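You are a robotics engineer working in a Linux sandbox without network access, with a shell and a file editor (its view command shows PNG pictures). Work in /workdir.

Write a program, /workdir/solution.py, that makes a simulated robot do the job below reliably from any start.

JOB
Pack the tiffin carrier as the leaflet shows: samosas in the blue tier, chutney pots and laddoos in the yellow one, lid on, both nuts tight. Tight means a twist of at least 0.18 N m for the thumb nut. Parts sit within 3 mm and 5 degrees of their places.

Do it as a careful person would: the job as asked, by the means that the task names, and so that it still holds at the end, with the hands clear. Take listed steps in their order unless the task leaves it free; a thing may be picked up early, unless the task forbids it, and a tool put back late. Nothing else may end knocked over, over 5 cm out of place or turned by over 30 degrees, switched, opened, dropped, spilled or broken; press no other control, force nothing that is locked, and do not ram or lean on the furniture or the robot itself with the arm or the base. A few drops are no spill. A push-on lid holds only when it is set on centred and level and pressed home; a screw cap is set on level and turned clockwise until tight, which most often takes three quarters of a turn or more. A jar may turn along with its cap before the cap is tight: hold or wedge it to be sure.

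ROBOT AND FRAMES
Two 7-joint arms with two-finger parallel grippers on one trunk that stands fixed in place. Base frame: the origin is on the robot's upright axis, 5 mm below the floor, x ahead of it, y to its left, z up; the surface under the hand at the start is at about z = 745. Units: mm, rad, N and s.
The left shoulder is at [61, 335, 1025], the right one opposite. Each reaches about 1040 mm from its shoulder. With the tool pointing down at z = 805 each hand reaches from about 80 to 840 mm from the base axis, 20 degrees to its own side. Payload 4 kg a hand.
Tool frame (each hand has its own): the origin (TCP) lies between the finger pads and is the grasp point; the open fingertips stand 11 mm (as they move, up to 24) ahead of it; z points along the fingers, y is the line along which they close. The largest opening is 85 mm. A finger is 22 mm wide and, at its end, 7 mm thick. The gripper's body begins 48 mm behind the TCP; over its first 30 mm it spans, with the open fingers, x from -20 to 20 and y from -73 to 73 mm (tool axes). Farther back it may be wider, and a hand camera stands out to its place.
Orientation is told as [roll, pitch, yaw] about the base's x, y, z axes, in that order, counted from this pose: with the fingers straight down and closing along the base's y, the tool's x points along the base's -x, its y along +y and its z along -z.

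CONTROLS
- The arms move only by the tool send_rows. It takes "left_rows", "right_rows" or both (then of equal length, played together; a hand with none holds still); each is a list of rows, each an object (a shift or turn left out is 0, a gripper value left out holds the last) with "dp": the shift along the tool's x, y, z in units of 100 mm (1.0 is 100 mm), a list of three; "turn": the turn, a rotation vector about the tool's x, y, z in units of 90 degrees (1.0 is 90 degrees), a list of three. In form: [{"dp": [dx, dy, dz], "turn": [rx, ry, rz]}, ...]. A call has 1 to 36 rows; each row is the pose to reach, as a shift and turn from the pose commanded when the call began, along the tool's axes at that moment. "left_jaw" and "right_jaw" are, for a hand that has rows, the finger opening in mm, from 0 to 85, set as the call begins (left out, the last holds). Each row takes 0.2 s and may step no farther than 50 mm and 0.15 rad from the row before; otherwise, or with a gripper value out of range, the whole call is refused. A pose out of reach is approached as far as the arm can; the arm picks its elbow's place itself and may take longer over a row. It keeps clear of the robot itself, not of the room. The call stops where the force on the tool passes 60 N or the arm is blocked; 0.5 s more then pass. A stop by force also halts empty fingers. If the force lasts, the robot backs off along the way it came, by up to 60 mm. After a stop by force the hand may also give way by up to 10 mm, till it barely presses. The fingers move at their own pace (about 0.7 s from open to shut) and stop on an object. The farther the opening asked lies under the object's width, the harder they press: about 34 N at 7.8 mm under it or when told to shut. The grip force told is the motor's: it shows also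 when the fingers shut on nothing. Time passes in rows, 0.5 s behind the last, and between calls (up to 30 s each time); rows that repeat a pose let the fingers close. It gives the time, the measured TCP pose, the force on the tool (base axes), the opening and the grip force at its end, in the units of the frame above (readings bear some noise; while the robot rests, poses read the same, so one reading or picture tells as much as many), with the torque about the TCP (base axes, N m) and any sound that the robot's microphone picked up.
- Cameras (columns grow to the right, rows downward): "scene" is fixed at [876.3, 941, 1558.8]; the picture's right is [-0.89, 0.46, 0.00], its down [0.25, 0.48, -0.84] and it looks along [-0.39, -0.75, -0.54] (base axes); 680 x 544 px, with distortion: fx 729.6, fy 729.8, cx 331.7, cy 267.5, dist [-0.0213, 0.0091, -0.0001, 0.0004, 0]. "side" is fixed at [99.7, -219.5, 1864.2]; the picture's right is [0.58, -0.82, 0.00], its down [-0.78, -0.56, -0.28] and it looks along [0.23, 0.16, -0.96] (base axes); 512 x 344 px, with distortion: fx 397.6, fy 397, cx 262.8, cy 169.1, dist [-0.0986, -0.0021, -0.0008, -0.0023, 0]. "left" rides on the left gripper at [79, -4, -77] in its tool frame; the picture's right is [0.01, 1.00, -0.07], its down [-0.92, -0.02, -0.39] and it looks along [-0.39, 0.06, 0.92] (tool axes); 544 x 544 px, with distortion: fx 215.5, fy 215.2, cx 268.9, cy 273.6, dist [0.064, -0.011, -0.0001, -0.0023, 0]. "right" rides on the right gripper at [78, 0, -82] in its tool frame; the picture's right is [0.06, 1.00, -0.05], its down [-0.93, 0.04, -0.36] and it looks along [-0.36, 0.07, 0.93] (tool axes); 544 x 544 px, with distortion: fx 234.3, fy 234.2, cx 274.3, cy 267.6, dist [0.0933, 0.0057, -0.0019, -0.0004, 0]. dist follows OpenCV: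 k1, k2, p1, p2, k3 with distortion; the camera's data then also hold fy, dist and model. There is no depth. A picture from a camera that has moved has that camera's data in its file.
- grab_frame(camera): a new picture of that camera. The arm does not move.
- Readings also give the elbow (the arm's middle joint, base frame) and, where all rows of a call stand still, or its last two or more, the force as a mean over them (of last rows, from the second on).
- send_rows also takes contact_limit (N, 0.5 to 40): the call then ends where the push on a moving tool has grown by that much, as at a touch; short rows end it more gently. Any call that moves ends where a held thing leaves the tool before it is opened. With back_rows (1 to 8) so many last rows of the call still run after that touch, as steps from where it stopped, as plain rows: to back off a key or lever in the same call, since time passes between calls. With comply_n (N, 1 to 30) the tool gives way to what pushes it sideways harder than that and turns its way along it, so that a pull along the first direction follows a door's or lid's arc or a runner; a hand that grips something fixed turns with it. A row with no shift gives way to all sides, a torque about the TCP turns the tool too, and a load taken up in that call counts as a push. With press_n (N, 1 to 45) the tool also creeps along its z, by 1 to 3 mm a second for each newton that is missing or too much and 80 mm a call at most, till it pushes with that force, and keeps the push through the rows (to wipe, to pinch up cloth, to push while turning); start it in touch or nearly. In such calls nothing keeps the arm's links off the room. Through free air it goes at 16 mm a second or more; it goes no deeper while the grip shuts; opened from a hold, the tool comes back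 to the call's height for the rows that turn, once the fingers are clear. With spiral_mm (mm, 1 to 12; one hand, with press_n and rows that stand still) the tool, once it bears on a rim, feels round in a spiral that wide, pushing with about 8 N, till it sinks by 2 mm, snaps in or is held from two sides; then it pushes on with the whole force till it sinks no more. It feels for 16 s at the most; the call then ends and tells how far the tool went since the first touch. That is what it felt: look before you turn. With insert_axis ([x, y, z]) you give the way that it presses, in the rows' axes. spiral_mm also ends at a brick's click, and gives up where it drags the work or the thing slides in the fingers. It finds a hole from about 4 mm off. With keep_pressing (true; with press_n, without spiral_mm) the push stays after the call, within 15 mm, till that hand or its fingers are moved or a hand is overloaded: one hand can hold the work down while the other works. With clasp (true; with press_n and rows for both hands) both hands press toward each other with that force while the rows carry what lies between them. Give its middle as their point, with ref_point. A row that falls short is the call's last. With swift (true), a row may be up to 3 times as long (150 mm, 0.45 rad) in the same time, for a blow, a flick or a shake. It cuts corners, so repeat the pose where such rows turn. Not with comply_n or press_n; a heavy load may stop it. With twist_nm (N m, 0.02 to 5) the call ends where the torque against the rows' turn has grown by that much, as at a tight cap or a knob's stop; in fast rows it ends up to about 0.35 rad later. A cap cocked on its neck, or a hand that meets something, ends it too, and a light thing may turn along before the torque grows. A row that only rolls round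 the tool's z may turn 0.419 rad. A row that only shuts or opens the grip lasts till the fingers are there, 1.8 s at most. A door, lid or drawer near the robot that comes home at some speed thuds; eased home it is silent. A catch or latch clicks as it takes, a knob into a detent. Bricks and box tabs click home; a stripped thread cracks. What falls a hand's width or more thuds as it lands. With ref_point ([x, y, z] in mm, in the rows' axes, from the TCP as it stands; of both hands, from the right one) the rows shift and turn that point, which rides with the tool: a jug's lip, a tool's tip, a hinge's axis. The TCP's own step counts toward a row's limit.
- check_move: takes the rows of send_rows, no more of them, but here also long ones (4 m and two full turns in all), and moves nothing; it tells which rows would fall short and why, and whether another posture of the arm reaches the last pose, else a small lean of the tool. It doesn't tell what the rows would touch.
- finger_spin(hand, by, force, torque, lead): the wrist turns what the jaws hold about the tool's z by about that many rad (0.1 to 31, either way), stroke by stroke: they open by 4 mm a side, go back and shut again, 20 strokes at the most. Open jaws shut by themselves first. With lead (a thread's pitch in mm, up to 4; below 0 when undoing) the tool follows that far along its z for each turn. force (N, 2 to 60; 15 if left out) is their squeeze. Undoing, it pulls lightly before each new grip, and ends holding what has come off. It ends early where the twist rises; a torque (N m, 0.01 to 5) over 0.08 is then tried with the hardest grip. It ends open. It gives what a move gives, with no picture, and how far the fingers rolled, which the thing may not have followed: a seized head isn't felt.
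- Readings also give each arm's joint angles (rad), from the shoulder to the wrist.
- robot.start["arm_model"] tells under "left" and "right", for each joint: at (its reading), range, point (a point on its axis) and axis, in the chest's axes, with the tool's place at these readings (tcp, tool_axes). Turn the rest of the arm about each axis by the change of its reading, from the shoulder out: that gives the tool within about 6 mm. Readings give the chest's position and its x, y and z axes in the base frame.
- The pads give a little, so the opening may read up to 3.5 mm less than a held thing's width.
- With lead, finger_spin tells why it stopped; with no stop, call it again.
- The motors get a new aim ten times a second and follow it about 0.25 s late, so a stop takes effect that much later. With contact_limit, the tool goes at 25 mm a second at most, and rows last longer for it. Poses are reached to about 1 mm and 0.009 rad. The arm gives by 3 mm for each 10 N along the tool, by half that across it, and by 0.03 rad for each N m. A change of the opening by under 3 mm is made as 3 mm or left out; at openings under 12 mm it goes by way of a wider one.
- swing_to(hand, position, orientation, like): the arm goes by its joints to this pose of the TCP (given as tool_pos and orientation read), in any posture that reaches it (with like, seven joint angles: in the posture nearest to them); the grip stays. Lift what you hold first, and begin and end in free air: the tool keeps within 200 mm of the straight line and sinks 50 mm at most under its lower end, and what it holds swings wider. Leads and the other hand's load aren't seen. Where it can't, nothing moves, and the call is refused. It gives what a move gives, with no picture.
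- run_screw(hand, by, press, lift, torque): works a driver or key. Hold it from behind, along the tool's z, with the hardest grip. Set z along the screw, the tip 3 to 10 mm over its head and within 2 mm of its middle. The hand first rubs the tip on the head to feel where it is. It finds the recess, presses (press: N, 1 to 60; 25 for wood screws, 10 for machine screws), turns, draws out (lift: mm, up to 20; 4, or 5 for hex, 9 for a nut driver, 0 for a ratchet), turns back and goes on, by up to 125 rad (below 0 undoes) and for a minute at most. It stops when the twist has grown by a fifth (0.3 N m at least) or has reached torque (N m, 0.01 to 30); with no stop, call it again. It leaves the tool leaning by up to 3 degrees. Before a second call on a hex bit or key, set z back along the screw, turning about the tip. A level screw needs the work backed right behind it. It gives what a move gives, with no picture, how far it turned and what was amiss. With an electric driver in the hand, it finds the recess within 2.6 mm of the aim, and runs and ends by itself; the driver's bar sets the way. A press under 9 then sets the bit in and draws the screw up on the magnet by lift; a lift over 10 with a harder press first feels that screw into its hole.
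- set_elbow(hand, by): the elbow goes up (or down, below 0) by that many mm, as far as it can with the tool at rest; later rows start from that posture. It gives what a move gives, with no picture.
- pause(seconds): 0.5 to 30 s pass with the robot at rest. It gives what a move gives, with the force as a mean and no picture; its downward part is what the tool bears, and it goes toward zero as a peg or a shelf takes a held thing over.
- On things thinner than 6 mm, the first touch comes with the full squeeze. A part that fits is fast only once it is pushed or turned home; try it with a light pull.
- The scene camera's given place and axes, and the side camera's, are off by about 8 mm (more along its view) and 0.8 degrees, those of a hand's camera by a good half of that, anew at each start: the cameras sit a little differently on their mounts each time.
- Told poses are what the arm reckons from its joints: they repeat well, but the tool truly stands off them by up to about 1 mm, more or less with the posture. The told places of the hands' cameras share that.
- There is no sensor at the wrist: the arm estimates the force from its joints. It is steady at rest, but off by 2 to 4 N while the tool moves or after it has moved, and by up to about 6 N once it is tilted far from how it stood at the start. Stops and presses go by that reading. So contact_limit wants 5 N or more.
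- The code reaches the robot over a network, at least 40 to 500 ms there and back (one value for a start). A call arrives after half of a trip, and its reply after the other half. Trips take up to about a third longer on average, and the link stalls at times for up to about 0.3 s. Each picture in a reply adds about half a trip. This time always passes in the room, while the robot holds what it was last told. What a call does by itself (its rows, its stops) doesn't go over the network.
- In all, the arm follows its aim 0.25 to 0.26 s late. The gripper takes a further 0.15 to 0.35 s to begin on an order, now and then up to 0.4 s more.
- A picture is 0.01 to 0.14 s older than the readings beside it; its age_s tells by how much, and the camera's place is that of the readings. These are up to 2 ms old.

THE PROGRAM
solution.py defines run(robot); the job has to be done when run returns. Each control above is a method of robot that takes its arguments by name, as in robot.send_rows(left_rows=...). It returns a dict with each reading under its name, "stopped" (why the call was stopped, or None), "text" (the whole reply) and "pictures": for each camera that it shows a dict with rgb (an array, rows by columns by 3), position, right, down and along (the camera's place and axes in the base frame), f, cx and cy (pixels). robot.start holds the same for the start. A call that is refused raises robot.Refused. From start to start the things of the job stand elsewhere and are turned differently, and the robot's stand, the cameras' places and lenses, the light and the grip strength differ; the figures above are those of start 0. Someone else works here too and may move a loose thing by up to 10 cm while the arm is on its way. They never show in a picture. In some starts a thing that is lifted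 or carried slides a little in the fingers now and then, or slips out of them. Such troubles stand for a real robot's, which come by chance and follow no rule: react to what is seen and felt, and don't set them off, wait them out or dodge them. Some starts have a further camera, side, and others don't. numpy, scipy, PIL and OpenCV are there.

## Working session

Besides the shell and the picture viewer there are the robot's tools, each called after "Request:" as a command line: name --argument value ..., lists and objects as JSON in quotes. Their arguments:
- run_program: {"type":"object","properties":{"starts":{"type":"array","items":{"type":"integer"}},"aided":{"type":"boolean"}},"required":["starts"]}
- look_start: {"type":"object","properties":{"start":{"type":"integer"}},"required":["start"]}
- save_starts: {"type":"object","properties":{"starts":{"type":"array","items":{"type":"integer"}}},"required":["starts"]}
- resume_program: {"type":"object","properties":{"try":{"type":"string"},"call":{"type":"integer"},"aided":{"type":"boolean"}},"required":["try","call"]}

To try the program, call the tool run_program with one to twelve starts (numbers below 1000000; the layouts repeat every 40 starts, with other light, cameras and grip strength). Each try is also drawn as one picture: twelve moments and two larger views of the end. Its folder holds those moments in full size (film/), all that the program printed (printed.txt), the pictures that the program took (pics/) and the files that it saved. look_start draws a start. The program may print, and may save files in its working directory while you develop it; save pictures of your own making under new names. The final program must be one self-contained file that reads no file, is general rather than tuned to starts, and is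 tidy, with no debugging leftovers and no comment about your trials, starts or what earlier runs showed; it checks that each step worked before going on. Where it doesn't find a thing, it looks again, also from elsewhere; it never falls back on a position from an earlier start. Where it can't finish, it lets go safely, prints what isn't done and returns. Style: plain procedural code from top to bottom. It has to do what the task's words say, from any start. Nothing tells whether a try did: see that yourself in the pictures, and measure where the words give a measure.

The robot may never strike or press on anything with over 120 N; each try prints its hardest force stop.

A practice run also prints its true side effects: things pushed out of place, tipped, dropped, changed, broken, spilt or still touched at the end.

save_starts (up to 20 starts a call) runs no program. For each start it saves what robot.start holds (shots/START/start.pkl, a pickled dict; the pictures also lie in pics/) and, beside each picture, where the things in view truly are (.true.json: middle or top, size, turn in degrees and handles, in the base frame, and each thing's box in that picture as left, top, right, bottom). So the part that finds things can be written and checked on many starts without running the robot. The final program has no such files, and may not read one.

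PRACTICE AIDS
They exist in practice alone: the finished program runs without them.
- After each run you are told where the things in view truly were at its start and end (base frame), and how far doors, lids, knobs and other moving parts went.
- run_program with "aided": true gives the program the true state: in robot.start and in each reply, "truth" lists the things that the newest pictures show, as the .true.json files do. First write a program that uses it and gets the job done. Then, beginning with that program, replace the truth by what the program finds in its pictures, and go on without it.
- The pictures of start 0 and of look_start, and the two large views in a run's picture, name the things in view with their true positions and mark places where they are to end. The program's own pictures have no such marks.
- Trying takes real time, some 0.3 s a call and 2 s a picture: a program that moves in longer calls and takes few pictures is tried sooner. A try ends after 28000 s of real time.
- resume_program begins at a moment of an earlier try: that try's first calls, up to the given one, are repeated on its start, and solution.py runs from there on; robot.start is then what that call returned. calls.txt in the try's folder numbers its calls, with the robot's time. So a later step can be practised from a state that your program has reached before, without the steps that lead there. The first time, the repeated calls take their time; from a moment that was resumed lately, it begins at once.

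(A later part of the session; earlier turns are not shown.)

```bash
cd /workdir && cat src/a_head.py src/d_motion.py
```

```text
"""Packs the tiffin carrier: blue tier, samosas, yellow tier, pots, laddoos, lid, nuts.

Lengths are in mm and angles in rad. The parts' shapes are given at a nominal size; their true
size, their places and the height of the board are measured with the hand cameras.
A thing's pose is the middle of its underside (p) and its axes (R).
"""
from types import SimpleNamespace

import cv2
import numpy as np
from scipy.spatial.transform import Rotation

HANDS = ("left", "right")
SIDE = {"left": 1, "right": -1}
OTHER = {"left": "right", "right": "left"}
SHOULDER = {hand: np.array([60.0, 330.0 * SIDE[hand], 1025.0]) for hand in HANDS}
UP = np.array([0.0, 0.0, 1.0])
FINGERS_DOWN = np.diag([-1.0, 1.0, -1.0])
CAMERA_MOUNT = np.array([80.0, 0.0, -79.0])
UPPER_ARM, FOREARM, HAND_LENGTH = 421.0, 314.0, 309.5

state = SimpleNamespace()


# ---------------------------------------------------------------- geometry

def norm(v):
    return np.linalg.norm(v, axis=-1)


def heading(angle):
    return np.array([np.cos(angle), np.sin(angle), 0.0])


def bearing(v):
    return np.arctan2(v[1], v[0])


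def wrap(angle, period=2 * np.pi):
    return (angle + period / 2) % period - period / 2


def rotation(vector):
    return cv2.Rodrigues(np.asarray(vector, float))[0]


def rotation_vector(R):
    return Rotation.from_matrix(R).as_rotvec()


def spin(angle):
    return rotation(angle * UP)


def lean_of(axis):
    """The rotation vector that tips the vertical onto this axis."""
    return heading(bearing(axis) + np.pi / 2) * np.arctan2(norm(axis[:2]), axis[2])


def tool_axes(yaw, lean=(0, 0, 0)):
    """The axes of a tool that points down, leans by a rotation vector and is then turned by yaw."""
    return spin(yaw) @ rotation(lean) @ FINGERS_DOWN


def yaw_and_lean(R):
    lean = lean_of(-R[:, 2])
    yaw = bearing(rotation(-lean) @ -R[:, 0])
    return yaw, spin(-yaw) @ lean


# ---------------------------------------------------------------- moving the arms

PARK = {hand: np.array([270.0, 350.0 * SIDE[hand], 1060.0]) for hand in HANDS}


def measured(hand):
    angles = state.reading[hand + "_orientation"]
    return np.array(state.reading[hand + "_tool_pos"], float), Rotation.from_euler("xyz", angles).as_matrix() @ FINGERS_DOWN


def opening(hand):
    return state.reading[hand + "_grip_width"]


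def squeeze(hand):
    return state.reading[hand + "_finger_force"]


def cruise_height():
    """The TCP height at which the hand, and anything in it, passes over the rods and the lid's handle."""
    return state.board + 36 + 132 * state.scale


def winding(hand, p, R, near=2.95):
    """How far the last joint is wound from its one end, 0 to 2 pi, with the tool in this pose."""
    turn = SIDE[hand] * (yaw_and_lean(R)[0] - bearing(p - HAND_LENGTH * R[:, 2] - SHOULDER[hand]))
    return near + wrap(turn - near)


def wound(hand, p, amount):
    """The axes of the upright tool at p with this winding."""
    return tool_axes(bearing(p - SHOULDER[hand]) + SIDE[hand] * amount)


def reachable(hand, p, R):
    """Whether the arm takes this pose within its joints' ranges and clear of the other, parked hand."""
    wrist = p - HAND_LENGTH * R[:, 2]
    arm = wrist - SHOULDER[hand]
    length = norm(arm)
    if not 248 < length < 720 or apart(wrist, SHOULDER[hand]) < 170:
        return False
    slope = np.arcsin(arm[2] / length) - np.arccos((length ** 2 + FOREARM ** 2 - UPPER_ARM ** 2) / (2 * length * FOREARM))
    forearm = heading(bearing(arm)) * np.cos(slope) + UP * np.sin(slope)
    room = min(apart(p, PARK[OTHER[hand]]), apart(wrist, PARK[OTHER[hand]]))
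    bend = np.arccos(np.clip(forearm @ R[:, 2], -1, 1))
    least_bend = 0.0 if R[2, 2] < -0.995 else 0.45
    return least_bend <= bend < 1.88 and room > 200 and 0.2 < winding(hand, p, R) < 5.65


def send(hand, poses, jaw=None, **options):
    """Sends the tool through these poses. Gives the reason if it was stopped."""
    if jaw is not None:
        options[hand + "_jaw"] = float(np.clip(jaw, 0, 85))
    for first in range(0, len(poses), 36):
        batch = poses[first:first + 36]
        p0, R0 = state.aim[hand]
        options[hand + "_rows"] = [{"dp": ((p - p0) @ R0 / 100).tolist(),
                                    "turn": (rotation_vector(R0.T @ R) / (np.pi / 2)).tolist()} for p, R in batch]
        state.reading = state.robot.send_rows(**options)
        state.aim[hand] = batch[-1]
        if state.reading["stopped"] or "press_n" in options:
            state.aim[hand] = measured(hand)
            return state.reading["stopped"]
    return None


def line(start, end, step):
    """The poses along a straight move."""
    (p0, R0), (p1, R1) = start, end
    turn = rotation_vector(R1 @ R0.T)
    count = int(max(1, np.ceil(norm(p1 - p0) / step), np.ceil(norm(turn) / 0.14)))
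    return [(p0 + (p1 - p0) * k / count, rotation(turn * k / count) @ R0) for k in range(1, count + 1)]


def move(hand, p, R=None, step=30, jaw=None, **options):
    """Moves straight, by step mm a row. Gives the reason if it was stopped."""
    R = state.aim[hand][1] if R is None else R
    return send(hand, line(state.aim[hand], (p, R), step) + [(p, R)], jaw, **options)


def move_by(hand, shift, step=30, **options):
    return move(hand, state.aim[hand][0] + shift, step=step, **options)


def set_jaw(hand, jaw):
    aim = state.aim[hand]
    if send(hand, [aim] * 5, jaw):
        send(hand, [aim] * 3)


def travel(hand, p, R, jaw=None):
    """Goes up, across above everything, and down to a pose. Tells whether it got there."""
    if OTHER[hand] not in state.resting:
        park(OTHER[hand])
    state.resting.discard(hand)
    return cross(hand, p, R, jaw)


def cross(hand, p, R, jaw=None):
    p0, R0 = state.aim[hand]
    (yaw0, lean0), (yaw1, lean1) = yaw_and_lean(R0), yaw_and_lean(R)
    now = winding(hand, p0, R0, np.pi - state.reading[hand + "_joint angles"][6])
    rough = SIDE[hand] * (winding(hand, p, R) - now)
    turn = rough + wrap(yaw1 - yaw0 - rough)
    a, b = (np.r_[q[:2], max(q[2], cruise_height())] for q in (p0, p))
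    count = int(max(1, np.ceil(norm(b - a) / (35 if state.held else 48)), np.ceil((abs(turn) + norm(lean1 - lean0)) / 0.145)))
    poses = line((p0, R0), (a, R0), 30) + [(a, R0)] if a[2] > p0[2] + 1 else []
    poses += [(a + (b - a) * s, tool_axes(yaw0 + turn * s, lean0 + (lean1 - lean0) * s)) for s in np.arange(1, count + 1) / count]
    if b[2] > p[2] + 1:
        poses += [(b, R)] + line((b, R), (p, R), 25)
    stopped = send(hand, poses + [(p, R)], jaw)
    if arrived(hand, p, R):
        return True
    state.aim[hand] = measured(hand)
    if not stopped:
        unwind(hand)
    return False


def arrived(hand, p, R):
    p1, R1 = measured(hand)
    return norm(p1 - p) < 6 and norm(rotation_vector(R1 @ R.T)) < 0.05


def unwind(hand):
    """Brings an arm that fell short back to its plain posture, with the elbow up."""
    move_by(hand, max(0, cruise_height() + 60 - state.aim[hand][0][2]) * UP)
    p = PARK[hand] + [100, 0, 0]
    try:
        state.reading = state.robot.swing_to(hand=hand, position=p.tolist(), orientation=[0, 0, SIDE[hand] * 1.0],
                                             like=[0, 0.2, 0, 1.8, 0, 1.15, np.pi - 1.0])
    except state.robot.Refused:
        pass
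    state.aim[hand] = measured(hand)


def park(hand):
    cross(hand, PARK[hand], wound(hand, PARK[hand], 0.5))
    state.resting.add(hand)


def settle(hand, p, R, lever=0.0):
    """Puts the tool exactly over p. The joints stick a little, so it always comes in from the same side."""
    bias, twist = np.zeros(3), 0.0
    detour = spin(bearing(p - SHOULDER[hand])) @ [0, 4, 5]
    for _ in range(5):
        goal = (p + bias, spin(twist) @ R)
        aside = (goal[0] + detour, spin(0.03) @ goal[1])
        send(hand, line(state.aim[hand], aside, 25) + [aside] + line(aside, goal, 3.5) + [goal])
        p1, R1 = measured(hand)
        error, turn = p - p1, rotation_vector(R @ R1.T)[2]
        if norm(error[:2]) + abs(turn) * lever < 0.45:
            break
        bias, twist = bias + error, twist + turn


# ---------------------------------------------------------------- looking

def picture(hand):
    data = state.robot.grab_frame(camera=hand)["pictures"][hand]
    return make_picture(hand, data, measured(hand), opening(hand))


def view_place(target, R, ahead, aside):
    """The TCP's place at cruise height from which the camera sees the target at these slopes off the tool's axis."""
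    ray = R @ [-ahead, aside, 1]
    offset = R @ CAMERA_MOUNT
    return target - offset + ray * (cruise_height() + offset[2] - target[2]) / ray[2]


def pictures_of(hand, target, slopes, R=None):
    """Pictures of a point from above, one for each pair of slopes, from as near as the arm gets."""
    R = state.aim[hand][1] if R is None else R
    pics = []
    for ahead, aside in slopes:
        p = view_place(target, R, ahead, aside)
        outward = (p - HAND_LENGTH * R[:, 2] - SHOULDER[hand]) * [1, 1, 0]
        p += outward * (np.clip(norm(outward), 220, 675) / norm(outward) - 1)
        amount = winding(hand, p, R, winding(hand, target, R))
        if travel(hand, p, spin(SIDE[hand] * (np.clip(amount, 0.2, 5.65) - amount)) @ R):
            pics.append(picture(hand))
    return pics


def survey(hand, shift=(0, 0, 0)):
    """Pictures of one hand's half of the work from high above."""
    pics = []
    for x, y in ((480, 320), (650, 300), (600, 80), (470, 40)):
        p = np.array([x, y * SIDE[hand], 1070.0]) + shift
        if travel(hand, p, wound(hand, p, 0.3), jaw=50):
            pics.append(picture(hand))
    return pics


def calibration_views(hand, target):
    """Pictures with the wrist turned and leaning in many ways, which tell how the camera sits on the hand."""
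    pics = []
    outward = bearing(target - SHOULDER[hand])
    for amount, way, lean in ((0.8, 1.9, 0.5), (1.6, 0, 0), (2.8, -1.9, 0.5), (4.0, 1.9, 0.45), (5.0, 0, 0)):
        R = rotation(lean * heading(outward + SIDE[hand] * way + np.pi / 2)) @ wound(hand, target, amount)
        if travel(hand, view_place(target, R, 0.1, 0) - 25 * R[:, 2], R):
            pics.append(picture(hand))
    return pics


def first_look():
    """Calibrates the hand cameras on the coloured things, then finds all things and the board's height."""
    pics = []
    for hand in HANDS:
        overview = survey(hand)
        for pic in overview:
            detect(TIERS, [pic])
            detect(("pot", "samosa"), [pic])
        depth = np.mean([t.p[0] for t in state.things] or [WORK_MIDDLE[0]])
        target = np.array([np.clip(depth + 30, 440, 560), 100 * SIDE[hand] - 40, state.board])
        pics += overview + calibration_views(hand, target)
    if state.things:
        fit(state.things, pics, (14, 10, 7, 4, 3, 2), calibrate=True)
        state.board = np.median([t.p[2] for t in state.things])
    state.things = []
    detect_all(pics)
    if state.things:
        fit(state.things, pics, (3, 2, 1.5, 1.5), calibrate=True)
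        state.board = np.median([t.p[2] for t in state.things])
    state.footings = [t.p[:2] for t in state.things if abs(t.p[2] - state.board) < 3 and tilt(t) < 0.05]


def detect_all(pics, height=0.0):
    for kinds in (TIERS, ("lid",), ("frame",), SMALL):
        detect(kinds, pics, height)


def search(kind):
    """Looks over the whole work for missing things, from other places each time."""
    pics = []
    for shift in ((0, 0, 0), (-70, 40, -60), (10, -50, 0)):
        if missing(kind):
            for hand in HANDS:
                pics += survey(hand, shift)
            if state.stack:
                locate_carrier(pics)
            for thing in [t for t in state.things if not t.packed and agreement(t, nearest_pictures(t, pics), 2) < 0.5]:
                forget(thing)
            for height in (0, 25, 50, 75, 95):
                detect_all(pics, height)
    return not missing(kind)


def forget(thing):
    state.things = [t for t in state.things if t is not thing]


def locate_carrier(pics):
    """Finds the carrier by its topmost part, and takes along all that is packed. Tells whether it was seen."""
    top = state.stack[-1]
    p, R = top.p, top.R
    if not locate(top, pics):
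        return False
    turn = spin(wrap(bearing(top.R[:, 0]) - bearing(R[:, 0]), np.pi))
    top.R = turn @ R
    for thing in state.things:
        if thing.packed and thing is not top:
            thing.p, thing.R = top.p + turn @ (thing.p - p), turn @ thing.R
    frame = state.stack[0]
    if top is not frame:
        frame.p, frame.R = at(top, -SEAT[top.kind] * UP), top.R
        fit_rods(frame, pics, 0.5)
    return True


def check_neighbours(thing, pics):
    """Finds anew the things round this one that are no longer where they were."""
    for other in state.things:
        if other is thing or (other.packed and other is not state.stack[-1]) or apart(other.p, thing.p) > 230:
            continue
        clear = [pic for pic in pics if in_view(pic, at(other, SHAPES[other.kind].parts[0][0])).mean() > 0.7]
        if clear and agreement(other, clear, 2.5) < 0.45:
            locate_carrier(pics) if other.packed else locate(other, pics)
```

```bash
cd /workdir && cat src/b_shapes.py src/c_vision.py
```

```text
# ---------------------------------------------------------------- the parts' shapes

ROD_SPAN, ROD_TOP = 86.0, 105.6
TIER_RADIUS, TIER_INSIDE, TIER_HEIGHT, TIER_FLOOR, DIVIDER_TOP = 75.4, 71.6, 39.8, 4.1, 16.6
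QUARTER_RADIUS = {"samosa": 42.2, "pot": 43.35, "laddoo": 43.0}
SEAT = {"frame": 0.0, "blue": 7.2, "yellow": 47.0, "lid": 86.7, "nut": 92.4}
EAR_UNDERSIDE = {"blue": 28.2, "yellow": 28.2, "lid": 0.0}
COUNT = {"blue": 1, "yellow": 1, "lid": 1, "frame": 1, "pot": 2, "samosa": 4, "laddoo": 2, "nut": 2}
TIERS = ("blue", "yellow")
SOFT = ("samosa", "laddoo")
DELICATE = SOFT + ("pot",)
SMALL = ("samosa", "pot", "laddoo", "nut")
LARGE = ("blue", "yellow", "lid", "frame")

WARM = np.array([0.7, 0.3, -1.0], np.float32)
GREEN = np.array([-1.6, 2.0, -0.4], np.float32)
BLUE = np.array([-1.0, 0.0, 1.0], np.float32)
BRASS = np.array([0.7, 0.3, -0.75], np.float32)
DARK = np.full(3, -0.6, np.float32)


def lathe(profile, x=0.0, y=0.0, sides=36):
    a = np.arange(sides) * 2 * np.pi / sides
    return np.vstack([np.c_[x + r * np.cos(a), y + r * np.sin(a), np.full(sides, z)] for r, z in profile])


def box(x, y, z):
    return np.array([[a, b, c] for a in x for b in y for c in z], float)


def tier_shape(colour, rings):
    parts = [(lathe([(TIER_RADIUS, 1), (TIER_RADIUS, TIER_HEIGHT)], sides=90), colour),
             (box((-70, 70), (-1.8, 1.8), (TIER_FLOOR, DIVIDER_TOP)), -colour),
             (box((-1.8, 1.8), (-70, 70), (TIER_FLOOR, DIVIDER_TOP)), -colour)]
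    surface = [lathe([(TIER_RADIUS, TIER_HEIGHT), (TIER_INSIDE, TIER_HEIGHT)], sides=72),
               np.linspace([-70, 0, DIVIDER_TOP], [70, 0, DIVIDER_TOP], 36),
               np.linspace([0, -70, DIVIDER_TOP], [0, 70, DIVIDER_TOP], 36)]
    for side in (-1, 1):
        ear = lathe([(11.3, 37.8)], side * ROD_SPAN)
        parts += [(ear, None), (lathe([(3.5, 37.8)], side * ROD_SPAN), None)]
        surface.append(ear[::3])
        if rings:
            parts.append((lathe([(23.8, TIER_FLOOR), (23.8, 13)], side * 30.65, side * 30.65), -colour))
    return SimpleNamespace(parts=parts, surface=np.vstack(surface), radius=TIER_RADIUS, height=TIER_HEIGHT,
                           waist=25.0, period=np.pi)


def frame_shape():
    parts = [(lathe([(75.5, SEAT["blue"])], sides=90), None)]
    surface = [parts[0][0]]
    for side in (-1, 1):
        x = side * ROD_SPAN
        parts += [(box((side * 75, side * 96), (-9.6, 9.6), (SEAT["blue"],)), None),
                  (lathe([(2.7, SEAT["blue"]), (2.7, ROD_TOP)], x, sides=18), None)]
        surface += [parts[-2][0], lathe([(2.9, z) for z in (30, 55, 80, ROD_TOP)], x, sides=6)]
    return SimpleNamespace(parts=parts, surface=np.vstack(surface), radius=75.5, height=SEAT["blue"],
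                           waist=SEAT["blue"], period=np.pi)


def lid_shape():
    handle = lathe([(6.35, -22.65), (6.35, 22.65)], sides=18)[:, [0, 2, 1]] + 32.3 * UP
    parts = [(lathe([(75.2, 5.65)], sides=90), None), (handle, DARK)]
    surface = [parts[0][0], box((-5, 5), np.linspace(-34, 34, 9), (38,))]
    for side in (-1, 1):
        ear = lathe([(11.3, 5.65)], side * ROD_SPAN)
        parts += [(ear, None), (lathe([(3.5, 5.65)], side * ROD_SPAN), None)]
        surface.append(ear[::3])
    return SimpleNamespace(parts=parts, surface=np.vstack(surface), radius=75.2, height=5.65, waist=5.65,
                           period=np.pi)


def samosa_shape():
    layers = [np.vstack([lathe([(r, z)], *core * heading(a)[:2], sides=18) for a in np.radians([0, 120, 240])])
              for core, r, z in ((17.5, 1.7, 0), (22.5, 5.1, 8.7), (22.5, 5.1, 12.0), (17.5, 1.7, 20.7))]
    corners = np.linspace(layers[2][::3], layers[3][::3], 5).reshape(-1, 3)
    surface = np.vstack([corners, lathe([(16.5, 12), (10, 20.7)], sides=6)])
    return SimpleNamespace(parts=[(np.vstack(layers), WARM)], surface=surface, radius=20.0, height=20.7,
                           waist=10.4, period=2 * np.pi / 3)


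def round_shape(profile, colour, waist):
    return SimpleNamespace(parts=[(lathe(profile), colour)], surface=lathe(profile, sides=14),
                           radius=max(profile)[0], height=profile[-1][1], waist=waist, period=0.0)


def nut_shape():
    shape = round_shape([(12.8, 0), (12.8, 14)], BRASS, 12.0)
    shape.parts = [(lathe([(12.8, 14)]), BRASS), (lathe([(2.9, 14)]), DARK)]
    return shape


# parts: convex pieces whose outlines show in pictures, each with the colour that marks its inside;
# surface: points that the gripper has to keep clear of; period: the turn after which it looks alike.
SHAPES = {
    "blue": tier_shape(BLUE, rings=False),
    "yellow": tier_shape(WARM, rings=True),
    "frame": frame_shape(),
    "lid": lid_shape(),
    "samosa": samosa_shape(),
    "pot": round_shape([(18.4, 0), (19.4, 2), (20.7, 26), (20.7, 30.2), (19.6, 31.4)], GREEN, 18.0),
    "laddoo": round_shape([(10, 0), (14.9, 4.4), (17.6, 13.6), (16, 22), (9, 29.3), (1, 30.8)], WARM, 14.5),
    "nut": nut_shape(),
}


def make_thing(kind, p, R):
    return SimpleNamespace(kind=kind, p=np.array(p, float), R=np.array(R, float), score=0.0, packed=False)


def at(thing, local):
    """Points of a thing's nominal shape in the base frame."""
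    return thing.p + state.scale * np.asarray(local, float) @ thing.R.T


def middle(thing):
    return at(thing, SHAPES[thing.kind].waist * UP)


def tilt(thing):
    return norm(lean_of(thing.R[:, 2]))


def apart(p, q):
    """The distance as seen from above."""
    return norm((p - q)[..., :2])


def the(kind):
    return next(t for t in state.things if t.kind == kind)


def fingertip(opening):
    """How far the fingertips stand ahead of the TCP."""
    return np.interp(opening, [12, 26, 36, 45, 55, 70, 85], [24, 23.6, 22.8, 21.7, 19.8, 15.9, 10.7])


# ---------------------------------------------------------------- pictures

def make_picture(hand, data, tool, opening):
    """A white-balanced picture with its camera and a mask of what the gripper leaves free."""
    image = data["rgb"].astype(np.float32)
    if hand not in state.white:
        pixels = image[:300:4, ::4].reshape(-1, 3) + 1
        state.white[hand] = np.median(pixels / pixels.mean(1, keepdims=True), 0)
    pic = SimpleNamespace(hand=hand, data=data, image=cv2.GaussianBlur(image / state.white[hand], (0, 0), 0.7),
                          free=np.ones(image.shape[:2], np.uint8), tcp=tool[0],
                          arm=spin(bearing(tool[0] - SHOULDER[hand])))
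    mount_camera(pic)
    p, R = tool
    tip, half = fingertip(opening), opening / 2
    for side in (-1, 1):
        finger = np.vstack([box((-12, 12), (half - 0.5, half + 9), (tip + 2,)),
                            box((-14, 14), (half - 0.5, half + 17), (tip - 40,))])
        link = np.vstack([box((-16, 16), (half + 8, half + 32), (tip - 34,)), box((-20, 20), (5, 85), (-55,))])
        for piece in (finger, link):
            blank_out(pic, p + (piece * [1, side, 1]) @ R.T)
    pic.free[int(project(pic, p + R @ [0, 0, -28])[1]):] = 0
    pic.free[:4] = pic.free[:, :4] = pic.free[:, -4:] = 0
    return pic


def mount_camera(pic):
    """Sets the camera's place: the told one, corrected for the errors of its mount and of the arm."""
    mount_shift, mount_turn, arm_shift, arm_turn = state.correction[pic.hand]
    told = np.array([pic.data["right"], pic.data["down"], pic.data["along"]], float)
    sag = rotation(pic.arm @ arm_turn)
    pic.position = pic.tcp + arm_shift + sag @ (pic.data["position"] + mount_shift @ told - pic.tcp)
    pic.axes = rotation(mount_turn).T @ told @ sag.T


def project(pic, points):
    q = (points - pic.position) @ pic.axes.T
    depth = np.maximum(q[..., 2], 0.4 * norm(q[..., :2]) + 1e-6)
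    x, y = q[..., 0] / depth, q[..., 1] / depth
    k1, k2, p1, p2, k3 = pic.data["dist"]
    r = x * x + y * y
    gain = 1 + np.polyval([k3, k2, k1, 0], np.minimum(r, 3.0))
    u = x * gain + 2 * p1 * x * y + p2 * (r + 2 * x * x)
    v = y * gain + p1 * (r + 2 * y * y) + 2 * p2 * x * y
    return np.stack([pic.data["f"] * u + pic.data["cx"], pic.data["fy"] * v + pic.data["cy"]], -1)


def blank_out(pic, points):
    cv2.fillConvexPoly(pic.free, cv2.convexHull(project(pic, points).round().astype(np.int32)), 0)


def sample(image, pixels, interpolation):
    pixels = pixels.astype(np.float32)
    return cv2.remap(image, pixels[..., 0], pixels[..., 1], interpolation)


def in_view(pic, points):
    rays = points - pic.position
    free = sample(pic.free, np.array(project(pic, points), ndmin=3), cv2.INTER_NEAREST).reshape(points.shape[:-1])
    return (free > 0) & (rays @ pic.axes[2] > 0.55 * norm(rays))


def hidden_by(cover, pic, points):
    """Which points a tier's wall or the lid hides from the camera."""
    height = SHAPES[cover.kind].height
    q = (points - cover.p) @ cover.R / state.scale
    ray = (pic.position - points) @ cover.R
    ray = ray[:, :2] / np.maximum(ray[:, 2:], 1)
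    low, high = np.maximum(-q[:, 2], 0), height - q[:, 2]
    nearest = np.clip(-(q[:, :2] * ray).sum(1) / ((ray * ray).sum(1) + 1e-9), low, high)
    behind = norm(q[:, :2] + ray * nearest[:, None]) < TIER_RADIUS - 1
    if cover.kind in TIERS:
        inside = (norm(q[:, :2]) < TIER_INSIDE + 1) & (q[:, 2] > 0)
        behind = np.where(inside, norm(q[:, :2] + ray * high[:, None]) > TIER_INSIDE - 1, behind)
    return behind & (high > 0.5)


# ---------------------------------------------------------------- fitting shapes to edges

def outline(thing, pic):
    """The visible points of a thing's outlines, their outward normals in the picture and their parts."""
    points, normals, parts = [], [], []
    for number, (local, _) in enumerate(SHAPES[thing.kind].parts):
        corners = at(thing, local)
        pixels = project(pic, corners)
        i = cv2.convexHull(pixels.astype(np.float32), returnPoints=False)[:, 0]
        j = np.roll(i, -1)
        sides = pixels[j] - pixels[i]
        lengths = norm(sides) + 1e-9
        ends = np.cumsum(lengths)
        count = int(np.clip(ends[-1] / 3, 6 if number else 20, 60 if number else 120))
        along = (np.arange(count) + 0.5) * ends[-1] / count
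        k = np.searchsorted(ends, along)
        share = ((ends[k] - along) / lengths[k])[:, None]
        points.append(corners[i[k]] * share + corners[j[k]] * (1 - share))
        normals.append(sides[k, ::-1] * [1, -1] / lengths[k, None])
        parts.append(np.full(count, number))
    points, normals, parts = np.vstack(points), np.vstack(normals), np.concatenate(parts)
    seen = in_view(pic, points)
    for cover in [thing] + [t for t in state.things if t.kind != thing.kind and t is not state.held]:
        if cover.kind in TIERS + ("lid",) and apart(cover.p, thing.p) < 250:
            seen &= ~hidden_by(cover, pic, points)
    return points[seen], normals[seen], parts[seen]


def find_edges(thing, pic, reach):
    """Looks across the outlines for edges. Gives points, normals, parts, offsets in px and which were found."""
    points, normals, parts = outline(thing, pic)
    if not len(points):
        return points, normals, parts, np.zeros(0), np.zeros(0, bool)
    steps = np.arange(-np.ceil(2 * reach) - 2, np.ceil(2 * reach) + 3) / 2
    profile = sample(pic.image, project(pic, points)[:, None] + steps[:, None] * normals[:, None], cv2.INTER_CUBIC)
    change = profile[:, :-2] - profile[:, 2:]
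    strength = norm(change)
    on_its_own_colour = thing.kind in ("samosa", "laddoo", "nut") and any(
        t.kind == "yellow" and apart(t.p, thing.p) < TIER_RADIUS for t in state.things)
    for number, (_, colour) in enumerate(SHAPES[thing.kind].parts):
        if colour is not None and not on_its_own_colour:
            strength[parts == number] = change[parts == number] @ colour
    rows = np.arange(len(points))
    peaks = (strength[:, 1:-1] >= strength[:, :-2]) & (strength[:, 1:-1] >= strength[:, 2:])
    k = np.argmax(strength[:, 1:-1] * peaks * (1 - 0.4 * (steps[2:-2] / steps[-3]) ** 2), 1)
    before, peak, after = strength[rows, k], strength[rows, k + 1], strength[rows, k + 2]
    found = peaks[rows, k] & (peak > 4.5)
    offsets = steps[k + 2] + found * 0.25 * (before - after) / np.minimum(before - 2 * peak + after, -1e-6)
    return points, normals, parts, offsets, found


def pixels_per_mm(pic, point):
    return pic.data["f"] / max((point - pic.position) @ pic.axes[2], 40)


def shows(pic, thing):
    return in_view(pic, at(thing, SHAPES[thing.kind].parts[0][0])).mean() > 0.25


def edge_equations(thing, pic, reach):
    """The edges' offsets, and how they change with the thing's pose, the scale and the camera's corrections."""
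    reach = max(1.5, reach * pixels_per_mm(pic, thing.p))
    points, normals, _, offsets, found = find_edges(thing, pic, reach)
    points, normals = points[found], normals[found]
    slope = ((project(pic, points + 0.1 * np.eye(3)[:, None]) - project(pic, points)) * normals).sum(2).T / 0.1
    jacobian = np.c_[slope, np.cross(points - middle(thing), slope), (slope * (points - thing.p)).sum(1),
                     -slope @ pic.axes.T, -np.cross(points - pic.position, slope) @ pic.axes.T,
                     -slope, -np.cross(points - pic.tcp, slope) @ pic.arm]
    return jacobian, offsets[found], max(0.4, reach / 4)


def fit(things, pics, reaches, shift=(20, 20, 5), tipping=1e-4, turning=0.5, calibrate=False):
    """Moves the things onto their edges, searched for within each of the reaches (mm) in turn.

    shift, tipping and turning say how far the given poses may be off. With calibrate, the parts'
    scale and the cameras' corrections are adjusted too.
    """
    n = 6 * len(things)
    shared = np.r_[0.03, np.tile([4, 4, 8, 0.01, 0.01, 0.01, 0.8, 0.8, 0.8, 0.003, 0.003, 1e-5], 2)]
    own = [[*shift, tipping, tipping, turning if SHAPES[t.kind].period else 1e-4] for t in things]
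    spread = np.r_[np.ravel(own), shared * (1 if calibrate else 1e-6)]
    total = np.zeros(len(spread))
    pairs = [(np.r_[6 * i:6 * i + 6, n, n + 1 + 12 * HANDS.index(pic.hand) + np.arange(12)], t, pic)
             for i, t in enumerate(things) for pic in pics if shows(pic, t)]
    for reach in reaches:
        blocks = [(columns, *edge_equations(t, pic, reach)) for columns, t, pic in pairs]
        step = np.zeros(len(spread))
        for softening in (3, 2, 1.4, 1, 1):
            lhs, rhs = np.diag(spread ** -2.0), -total / spread ** 2
            for columns, jacobian, offsets, width in blocks:
                weighted = jacobian.T / (1 + ((offsets - jacobian @ step[columns]) / (width * softening)) ** 2)
                weighted /= (2 * width) ** 2
                lhs[np.ix_(columns, columns)] += weighted @ jacobian
                rhs[columns] += weighted @ offsets
            step = spread * np.linalg.solve(lhs * np.outer(spread, spread), rhs * spread)
        total += step
        for thing, change in zip(things, step[:n].reshape(-1, 6)):
            centre = middle(thing) + change[:3]
            thing.R = rotation(change[3:]) @ thing.R
            thing.p = thing.p + centre - middle(thing)
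        if calibrate:
            state.scale *= 1 + step[n]
            for hand, change in zip(HANDS, step[n + 1:].reshape(2, 4, 3)):
                state.correction[hand] += change
            for pic in pics:
                mount_camera(pic)


def agreement(thing, pics, slack=0.7, details=True):
    """The share of a thing's visible outlines that lie on edges; its body and its details count alike."""
    hits, counts = np.zeros(2), np.zeros(2)
    for pic in pics:
        if shows(pic, thing):
            width = max(0.8, slack * pixels_per_mm(pic, thing.p))
            _, _, parts, offsets, found = find_edges(thing, pic, 2 * width)
            detail = parts > 0
            hits += np.bincount(detail, found * np.exp(-0.5 * (offsets / width) ** 2), 2)
            counts += np.bincount(detail, minlength=2)
    return (hits / np.maximum(counts, (20, 6)))[:len(SHAPES[thing.kind].parts) if details else 1].mean()


# ---------------------------------------------------------------- finding things

MAP_STEP = 2.0
WORK_MIDDLE, WORK_EXTENT = (550.0, 0.0), (420.0, 680.0)
GOOD_FIT = {"blue": 0.5, "yellow": 0.5, "frame": 0.45, "lid": 0.55, "samosa": 0.6, "pot": 0.55, "laddoo": 0.6,
            "nut": 0.55}


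def disc(radius, size):
    y, x = np.mgrid[-size:size + 1, -size:size + 1]
    return np.clip(radius - np.hypot(x, y) + 0.5, 0, 1).astype(np.float32)


def likeness(kind, pics, grid):
    """For each point of a level grid, how much it looks like the middle of such a thing."""
    colour = SHAPES[kind].parts[0][1]
    radius = SHAPES[kind].radius * state.scale / MAP_STEP
    size = int(1.3 * radius) + 6
    total, views = 0, 0
    for pic in pics:
        steepness = (pic.position[2] - grid[..., 2]) / norm(pic.position - grid)
        seen = cv2.erode(in_view(pic, grid).astype(np.float32), np.ones((3, 3))) * steepness ** 8
        plan = sample(pic.image, project(pic, grid), cv2.INTER_LINEAR)
        if colour is None:
            down, across = np.gradient(plan.mean(2))
            edge = across + 1j * down
            total = total + seen * edge ** 2 / (np.abs(edge) ** 2 + 9)
        else:
            total = total + seen * np.clip(plan @ colour / (plan.max(2) + 15), 0, 0.5) * 2
        views = views + seen
    mean = total / np.maximum(views, 0.02)
    if colour is None:
        y, x = np.mgrid[-size:size + 1, -size:size + 1]
        ring = disc(radius + 1.5, size) - disc(radius - 1.5, size)
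        ring = ring / ring.sum() * np.exp(2j * np.arctan2(y, x))
        return 2 * (cv2.filter2D(mean.real, -1, ring.real) + cv2.filter2D(mean.imag, -1, ring.imag))
    inner = disc(radius, size)
    ring = disc(1.3 * radius + 5, size) - disc(1.3 * radius, size)
    return cv2.filter2D(mean, -1, inner / inner.sum() - (kind not in LARGE) * ring / ring.sum())


def candidates(kind, pics, centre, extent, most):
    """The likeliest places of such things, within extent of a centre and at its height."""
    xs, ys = (np.arange(-e, e, MAP_STEP) + c for c, e in zip(centre, extent))
    lift = SHAPES[kind].waist * state.scale
    grid = np.stack(np.broadcast_arrays(xs[None], ys[:, None], centre[2] + lift), -1)
    value = likeness(kind, pics, grid).astype(np.float32)
    peaks = (value >= cv2.dilate(value, np.ones((17, 17)))) & (value > 0.18)
    return (grid[peaks] - lift * UP)[np.argsort(-value[peaks])[:most]]


def nearest_pictures(thing, pics):
    return sorted((pic for pic in pics if shows(pic, thing)), key=lambda pic: norm(pic.position - thing.p))[:6]


def refined(guess, pics):
    """A fitted and scored copy of a guess. It stands level unless leaning fits clearly better."""
    pics = nearest_pictures(guess, pics)
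    level = make_thing(guess.kind, guess.p, rotation(-lean_of(guess.R[:, 2])) @ guess.R)
    level.p += middle(guess) - middle(level)
    fit([level], pics, (8, 5, 3, 2, 1.5))
    if level.kind == "frame":
        fit_rods(level, pics, 20)
    level.score = agreement(level, pics)
    if level.score > 0.88 or level.score < 0.15 or level.kind in ("frame", "laddoo"):
        return level
    leaning = make_thing(guess.kind, *((guess.p, guess.R) if tilt(guess) > 0.05 else (level.p, level.R)))
    fit([leaning], pics, (8, 5, 3, 2, 1.5), shift=(20, 20, 20), tipping=0.3)
    leaning.score = agreement(leaning, pics)
    return leaning if leaning.score > level.score + 0.08 and tilt(leaning) > 0.04 else level


def fit_rods(frame, pics, play):
    """Fits the frame after a fine search over its turn, since one side of a rod looks like the other."""
    guesses = [make_thing("frame", frame.p, spin(a) @ frame.R) for a in np.linspace(-1, 1, 17) * min(play, 6) / ROD_SPAN]
    frame.R = max(guesses, key=lambda t: agreement(t, pics)).R
    fit([frame], pics, (1.5, 1, 1), shift=(play, play, play), turning=play / ROD_SPAN)


def fitted_at(kind, p, pics):
    """Fits a thing that stands near p, turned in any way."""
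    period = SHAPES[kind].period
    turns = np.arange(0, period, 0.06 if kind in LARGE else 0.26) if period else [0.0]
    guesses = [make_thing(kind, p, spin(a)) for a in turns]
    near = nearest_pictures(guesses[0], pics)[:3]
    return refined(max(guesses, key=lambda t: agreement(t, near, 2.5)), pics)


def overlaps(a, b):
    """Whether two things would fill the same room. A small thing may lie in or on a large one."""
    if (a.kind in LARGE) != (b.kind in LARGE):
        small, large = (b, a) if a.kind in LARGE else (a, b)
        return large.kind in TIERS and abs(apart(small.p, large.p) - TIER_RADIUS) < 10 and small.p[2] < large.p[2] + 30
    near = apart(middle(a), middle(b)) < 0.7 * (SHAPES[a.kind].radius + SHAPES[b.kind].radius)
    return near and abs(a.p[2] - b.p[2]) < 25


def sightings(kind, pics, centre, extent, most, others):
    """Well-fitting things of a kind, within extent of a centre and at its height, where no others are."""
    found = []
    for p in candidates(kind, pics, centre, extent, most):
        if not any(overlaps(make_thing(kind, p, np.eye(3)), t) for t in others):
            thing = fitted_at(kind, p, pics)
            whole = any(in_view(pic, at(thing, SHAPES[kind].parts[0][0])).mean() > 0.7 for pic in pics)
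            if whole and thing.score > GOOD_FIT[kind] and -16 < thing.p[2] - state.board < 130:
                found.append(thing)
    return [thing for thing in found if not any(overlaps(thing, t) for t in others)]


def detect(kinds, pics, height=0.0):
    """Adds to the known things the missing ones of these kinds that the pictures show."""
    centre = np.array([*WORK_MIDDLE, state.board + height])
    found = [thing for kind in kinds if missing(kind)
             for thing in sightings(kind, pics, centre, WORK_EXTENT, 5 if kind in LARGE else 22, state.things)]
    for thing in sorted(found, key=lambda t: -t.score):
        if missing(thing.kind) and not any(overlaps(thing, t) for t in state.things):
            state.things.append(thing)


def locate(thing, pics):
    """Updates a known thing from new pictures, searching round its last place. Tells whether it was seen."""
    found = [refined(thing, pics)]
    if found[0].score < GOOD_FIT[thing.kind] + 0.05:
        carried_along = thing.packed and thing.kind in LARGE
        others = [t for t in state.things if t is not thing and t is not state.held and not (t.packed and carried_along)]
        found += sightings(thing.kind, pics, thing.p, (220, 220), 6, others)
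    best = max(found, key=lambda t: t.score)
    if best.score < GOOD_FIT[thing.kind]:
        return False
    thing.p, thing.R, thing.score = best.p, best.R, best.score
    return True


def missing(kind):
    return COUNT[kind] - sum(t.kind == kind for t in state.things)
```

```bash
cd /workdir && cat src/e_plan.py
```

```text
# ---------------------------------------------------------------- choosing grips and places

# For each grip: the width between the fingers, the play added to take hold and the play added to let go.
GRIP = {"samosa": (44.2, 13, 3), "laddoo": (35.1, 14, 4), "pot": (40.7, 13, 4), "nut": (24.7, 13, 10),
        "cross": (25.5, 10, 9), "wall": (3.8, 16, 12), "lid": (12.8, 22, 14), "frame": (5.8, 26, 18)}


def grips(thing):
    """The ways to take a thing: the tool's pose, the jaw's openings and how much each way is disliked."""
    kind, axes = thing.kind, thing.R
    pitches = [(0, a, 0) for a in (0, -0.2, 0.2, -0.4, 0.4)]
    if kind in TIERS:
        diagonals = np.radians([135, 45] if kind == "blue" else [135])
        holds = [("cross", (0, 0, TIER_FLOOR), a, -2.4, pitches[:1], 0) for a in diagonals]
        holds += [("wall", 73.5 * heading(a) + 31 * UP, a, 9, pitches, 60) for a in np.radians([50, 90, 130, -50, -90, -130])]
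    elif kind == "lid":
        holds = [(kind, (0, 0, 32.3), 0, 12, [(a, b, 0) for a in (0, -0.15, 0.15, -0.3, 0.3) for _, b, _ in pitches], 0)]
    elif kind == "frame":
        holds = [(kind, (side * ROD_SPAN, 0, 68), 0, 17, pitches, 0) for side in (-1, 1)]
    elif kind == "samosa":
        holds = [(kind, 5.6 * heading(a) + 10.4 * UP, a, 3.9, pitches, 0) for a in np.radians([0, 120, 240])]
    else:
        height, depth = {"pot": (28, 10), "laddoo": (13.6, 5), "nut": (7, 3.8)}[kind]
        lean = lean_of(thing.R[:, 2])
        axes = rotation(lean)
        ways = [bearing(lean)] if norm(lean) > 0.1 else np.arange(12) * np.pi / 12
        if norm(lean) > 0.1:
            pitches = [(0, side * norm(lean) + a, 0) for side in (-1, 1) for a in np.linspace(-0.9, 0.9, 13)]
        if norm(lean) > 0.7:
            height, depth = SHAPES[kind].height / 2, 5
        holds = [(kind, height * UP, a, depth, pitches, 0) for a in ways]
    options = []
    for name, point, closing, depth, leans, dislike in holds:
        width, to_take, to_release = GRIP[name]
        width *= 1 if name == "cross" else state.scale
        for flip in (-1, 1):
            for lean in leans:
                R = axes @ tool_axes(closing + flip * np.pi / 2, lean)
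                slant = norm(lean_of(-R[:, 2]))
                if slant < 1.0:
                    p = at(thing, point) + R[:, 2] * (depth - (kind == "nut") * 8 * slant - fingertip(width))
                    options.append(SimpleNamespace(name=name, p=p, R=R, width=width, take=width + to_take,
                                                   release=width + to_release, cost=dislike + 60 * slant))
    return options


def clearance(p, R, shut, jaw, points):
    """How near the gripper and its camera get to any of these points, coming along the tool's axis and closing."""
    x, y, z = ((points - p) @ R).T
    y, tip, inner, half = np.abs(y), fingertip(shut), shut / 2, jaw / 2
    pieces = [(-11, 11, inner, half + 7, tip), (-11, 11, inner, half + 10, tip - 19),
              (-14, 14, inner, half + 16, tip - 32), (-20, 20, inner, half + 32, tip - 42),
              (-20, 20, 0, 74, -48), (-46, 46, 0, 50, -76), (20, 108, 0, 30, -62)]
    gaps = [np.max([x0 - x, x - x1, y0 - y, y - y1, z - end], 0) for x0, x1, y0, y1, end in pieces]
    return np.min(gaps, initial=50)


def drop_height(p, R, grip, points):
    """From how high food has to be let go for the fingers to stay clear of the dividers and the other food."""
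    return next((h for h in np.arange(0.5, 14, 0.5) if clearance(p + h * UP, R, grip.width, grip.release, points) > 1.2),
                np.inf)


def height_of_hand(p, R, jaw):
    """The height of the lowest corner of the fingers, or of the gripper and its camera less a margin."""
    corners = [box((-11, 11), (-jaw / 2 - 7, jaw / 2 + 7), (fingertip(jaw),)), box((-60, 120), (-45, 45), (-55,))]
    return (p + np.vstack(corners) @ R.T)[:, 2].min()


def obstacles(thing, centre):
    """Points on the other things round a place."""
    near = [t for t in state.things if t is not thing and apart(t.p, centre) < 240]
    return np.vstack([np.zeros((0, 3))] + [at(t, SHAPES[t.kind].surface) for t in near])


def crowding(p, R, grip, points, floor):
    """A cost for a tight spot, and for the camera's standing towards the leaflet; infinite where the hand touches."""
    gap = clearance(p, R, grip.width, grip.take, points)
    if gap < 0.5 or height_of_hand(p, R, grip.width) < floor + 0.5:
        return np.inf
    rear = max(q[0] - 0.55 * (q[2] - state.board) for q in (p + R @ [108, 0, -62], p - 150 * R[:, 2] + [50, 0, 0]))
    return 200 / gap * (gap < 20) + 2 * max(0, rear - state.back)


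def make_place(anchor, local, yaw=None, closing=None):
    """A place for a thing, in an anchor's axes: its turn there, or for round things the way the jaws should close."""
    return SimpleNamespace(anchor=anchor, local=np.array(local, float), yaw=yaw, closing=closing)


def spot_on_board(p, yaw=None):
    return make_place(make_thing("board", (p[0], p[1], state.board), np.eye(3)), (0, 0, 0), yaw)


def turns_into(thing, grip, place):
    """The rotations that take a gripped thing into a place."""
    lean = lean_of(thing.R[:, 2])
    upright = rotation(-lean * min(1, 1.25 / (norm(lean) + 1e-9)))
    base = bearing(place.anchor.R[:, 0])
    if place.yaw is not None:
        angles = base + place.yaw - bearing(upright @ thing.R[:, 0]) + np.arange(0, 6.2, SHAPES[thing.kind].period)
    elif place.closing is not None:
        angles = base + place.closing - bearing(upright @ grip.R[:, 1]) + np.array([0, np.pi])
    else:
        angles = np.arange(8) * np.pi / 4
    return [spin(a) @ upright for a in angles]


def lowest(thing):
    shape = SHAPES[thing.kind]
    return min(thing.p[2], at(thing, np.vstack([shape.parts[0][0], shape.surface]))[:, 2].min())


def within_reach(hand, p, R):
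    return reachable(hand, p, R) and reachable(hand, np.r_[(p - 50 * R[:, 2])[:2], cruise_height()], R)


def plan(thing, places):
    """The best hand, grip and turn for taking a thing to one of these places, or None."""
    points, floor = obstacles(thing, thing.p), lowest(thing)
    picks = []
    for grip in grips(thing):
        hands = [hand for hand in HANDS if within_reach(hand, grip.p, grip.R)]
        cost = grip.cost + crowding(grip.p, grip.R, grip, points, floor) if hands else np.inf
        picks += [(cost + apart(grip.p, SHOULDER[hand]) / 40 + 6 * (hand in state.resting)
                   + state.random.uniform(0, 1 + 25 * state.setbacks), hand, grip) for hand in hands]
    surroundings = [obstacles(thing, at(place.anchor, place.local)) for place in places]
    best = SimpleNamespace(cost=np.inf, pick_cost=np.inf)
    for pick_cost, hand, grip in sorted(picks, key=lambda pick: pick[0]):
        if pick_cost >= best.cost - 2 or pick_cost > best.pick_cost + 15:
            break
        for number, (place, points) in enumerate(zip(places, surroundings)):
            packing = place.anchor.kind != "board"
            for turn in turns_into(thing, grip, place):
                R = turn @ grip.R
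                p = at(place.anchor, place.local + SHAPES[thing.kind].waist * UP) + turn @ (grip.p - middle(thing))
                if (packing and thing.kind in SMALL and R[2, 2] > -0.999) or not within_reach(hand, p, R):
                    continue
                if packing:
                    cost = 4 * (R[:, 0] @ (p - place.anchor.p) > 10) + 4 * drop_height(p, R, grip, points)
                else:
                    cost = number + crowding(p, R, grip, points, state.board - 1)
                cost += pick_cost + 0.5 * abs(winding(hand, p, R) - winding(hand, grip.p, grip.R))
                if cost < best.cost:
                    best = SimpleNamespace(cost=cost, pick_cost=pick_cost, hand=hand, grip=grip, place=place, R=R)
    return best if best.cost < np.inf else None


def plan_nudge(thing, place):
    """The best hand and high, light grip for sliding food that lies a little off into its place, or None."""
    goal = at(place.anchor, place.local)
    if thing.kind == "samosa":
        turn = spin(wrap(bearing(place.anchor.R[:, 0]) + place.yaw - bearing(thing.R[:, 0]), SHAPES["samosa"].period))
        width, offset, ways = 38.6, 5.1, bearing(thing.R[:, 0]) + np.radians([0, 120, 240])
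    else:
        turn = np.eye(3)
        width, offset, ways = 35.0, 0.0, bearing(goal - place.anchor.p) + np.radians([90, 80, 100])
    points = obstacles(thing, goal)
    width *= state.scale
    options = []
    for way in ways:
        reach = state.scale * (offset * heading(way) + 15 * UP) + fingertip(width) * UP
        p = np.r_[thing.p[:2], goal[2]] + reach
        for hand, R in ((hand, tool_axes(way + flip * np.pi / 2)) for hand in HANDS for flip in (-1, 1)):
            gap = clearance(p, R, width, width + 6, points)
            if gap > -1.5 and within_reach(hand, p, R):
                cost = -10 * min(gap, 1.5) + 6 * (hand in state.resting) + state.random.uniform(0, 1 + 5 * state.setbacks)
                options.append(SimpleNamespace(cost=cost, hand=hand, width=width, p=p, R=R,
                                               goal=goal + turn @ reach, goal_R=turn @ R))
    return min(options, key=lambda option: option.cost, default=None)


def board_grid(margin):
    """Points that lie this far inside the area spanned by the things that stood level on the board."""
    hull = cv2.convexHull(np.array(state.footings, np.float32))
    x, y, width, depth = cv2.boundingRect(hull)
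    return np.array([(a, b, state.board) for a in range(x, x + width, 8) for b in range(y, y + depth, 8)
                     if cv2.pointPolygonTest(hull, (float(a), float(b)), True) > margin]).reshape(-1, 3)


def distance_to(thing, points):
    """How far points are from a thing's footprint, ears included."""
    distance = apart(points, thing.p) - state.scale * (28 if thing.kind == "samosa" else SHAPES[thing.kind].radius)
    if thing.kind in LARGE:
        for side in (-1, 1):
            distance = np.minimum(distance, apart(points, at(thing, (side * ROD_SPAN, 0, 0))) - 12)
    return distance


def stretch(points):
    """The distance from the farther shoulder."""
    return np.maximum(*(apart(points, SHOULDER[hand]) for hand in HANDS))


def free_spots(thing, reserved=()):
    """The best free spots on the board to set a thing down, where both hands reach it if that can be."""
    grid = board_grid(14)
    radius = state.scale * (98 if thing.kind in LARGE else 28)
    others = [t for t in state.things if t is not thing] + list(reserved)
    room = np.min([distance_to(t, grid) - 12 * (t.kind == "frame") for t in others], 0) - radius
    nearest = np.minimum(*(apart(grid, SHOULDER[hand]) for hand in HANDS))
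    cost = -np.minimum(room, 30) + 0.3 * np.maximum(stretch(grid) - 660, 0) + apart(grid, thing.p) / 50
    spots = []
    for i in np.argsort(cost):
        if room[i] > 3 and 270 < nearest[i] < 680 and len(spots) < 8 and all(apart(grid[i], p) > 35 for p in spots):
            spots.append(grid[i])
    return [spot_on_board(p) for p in spots]
```

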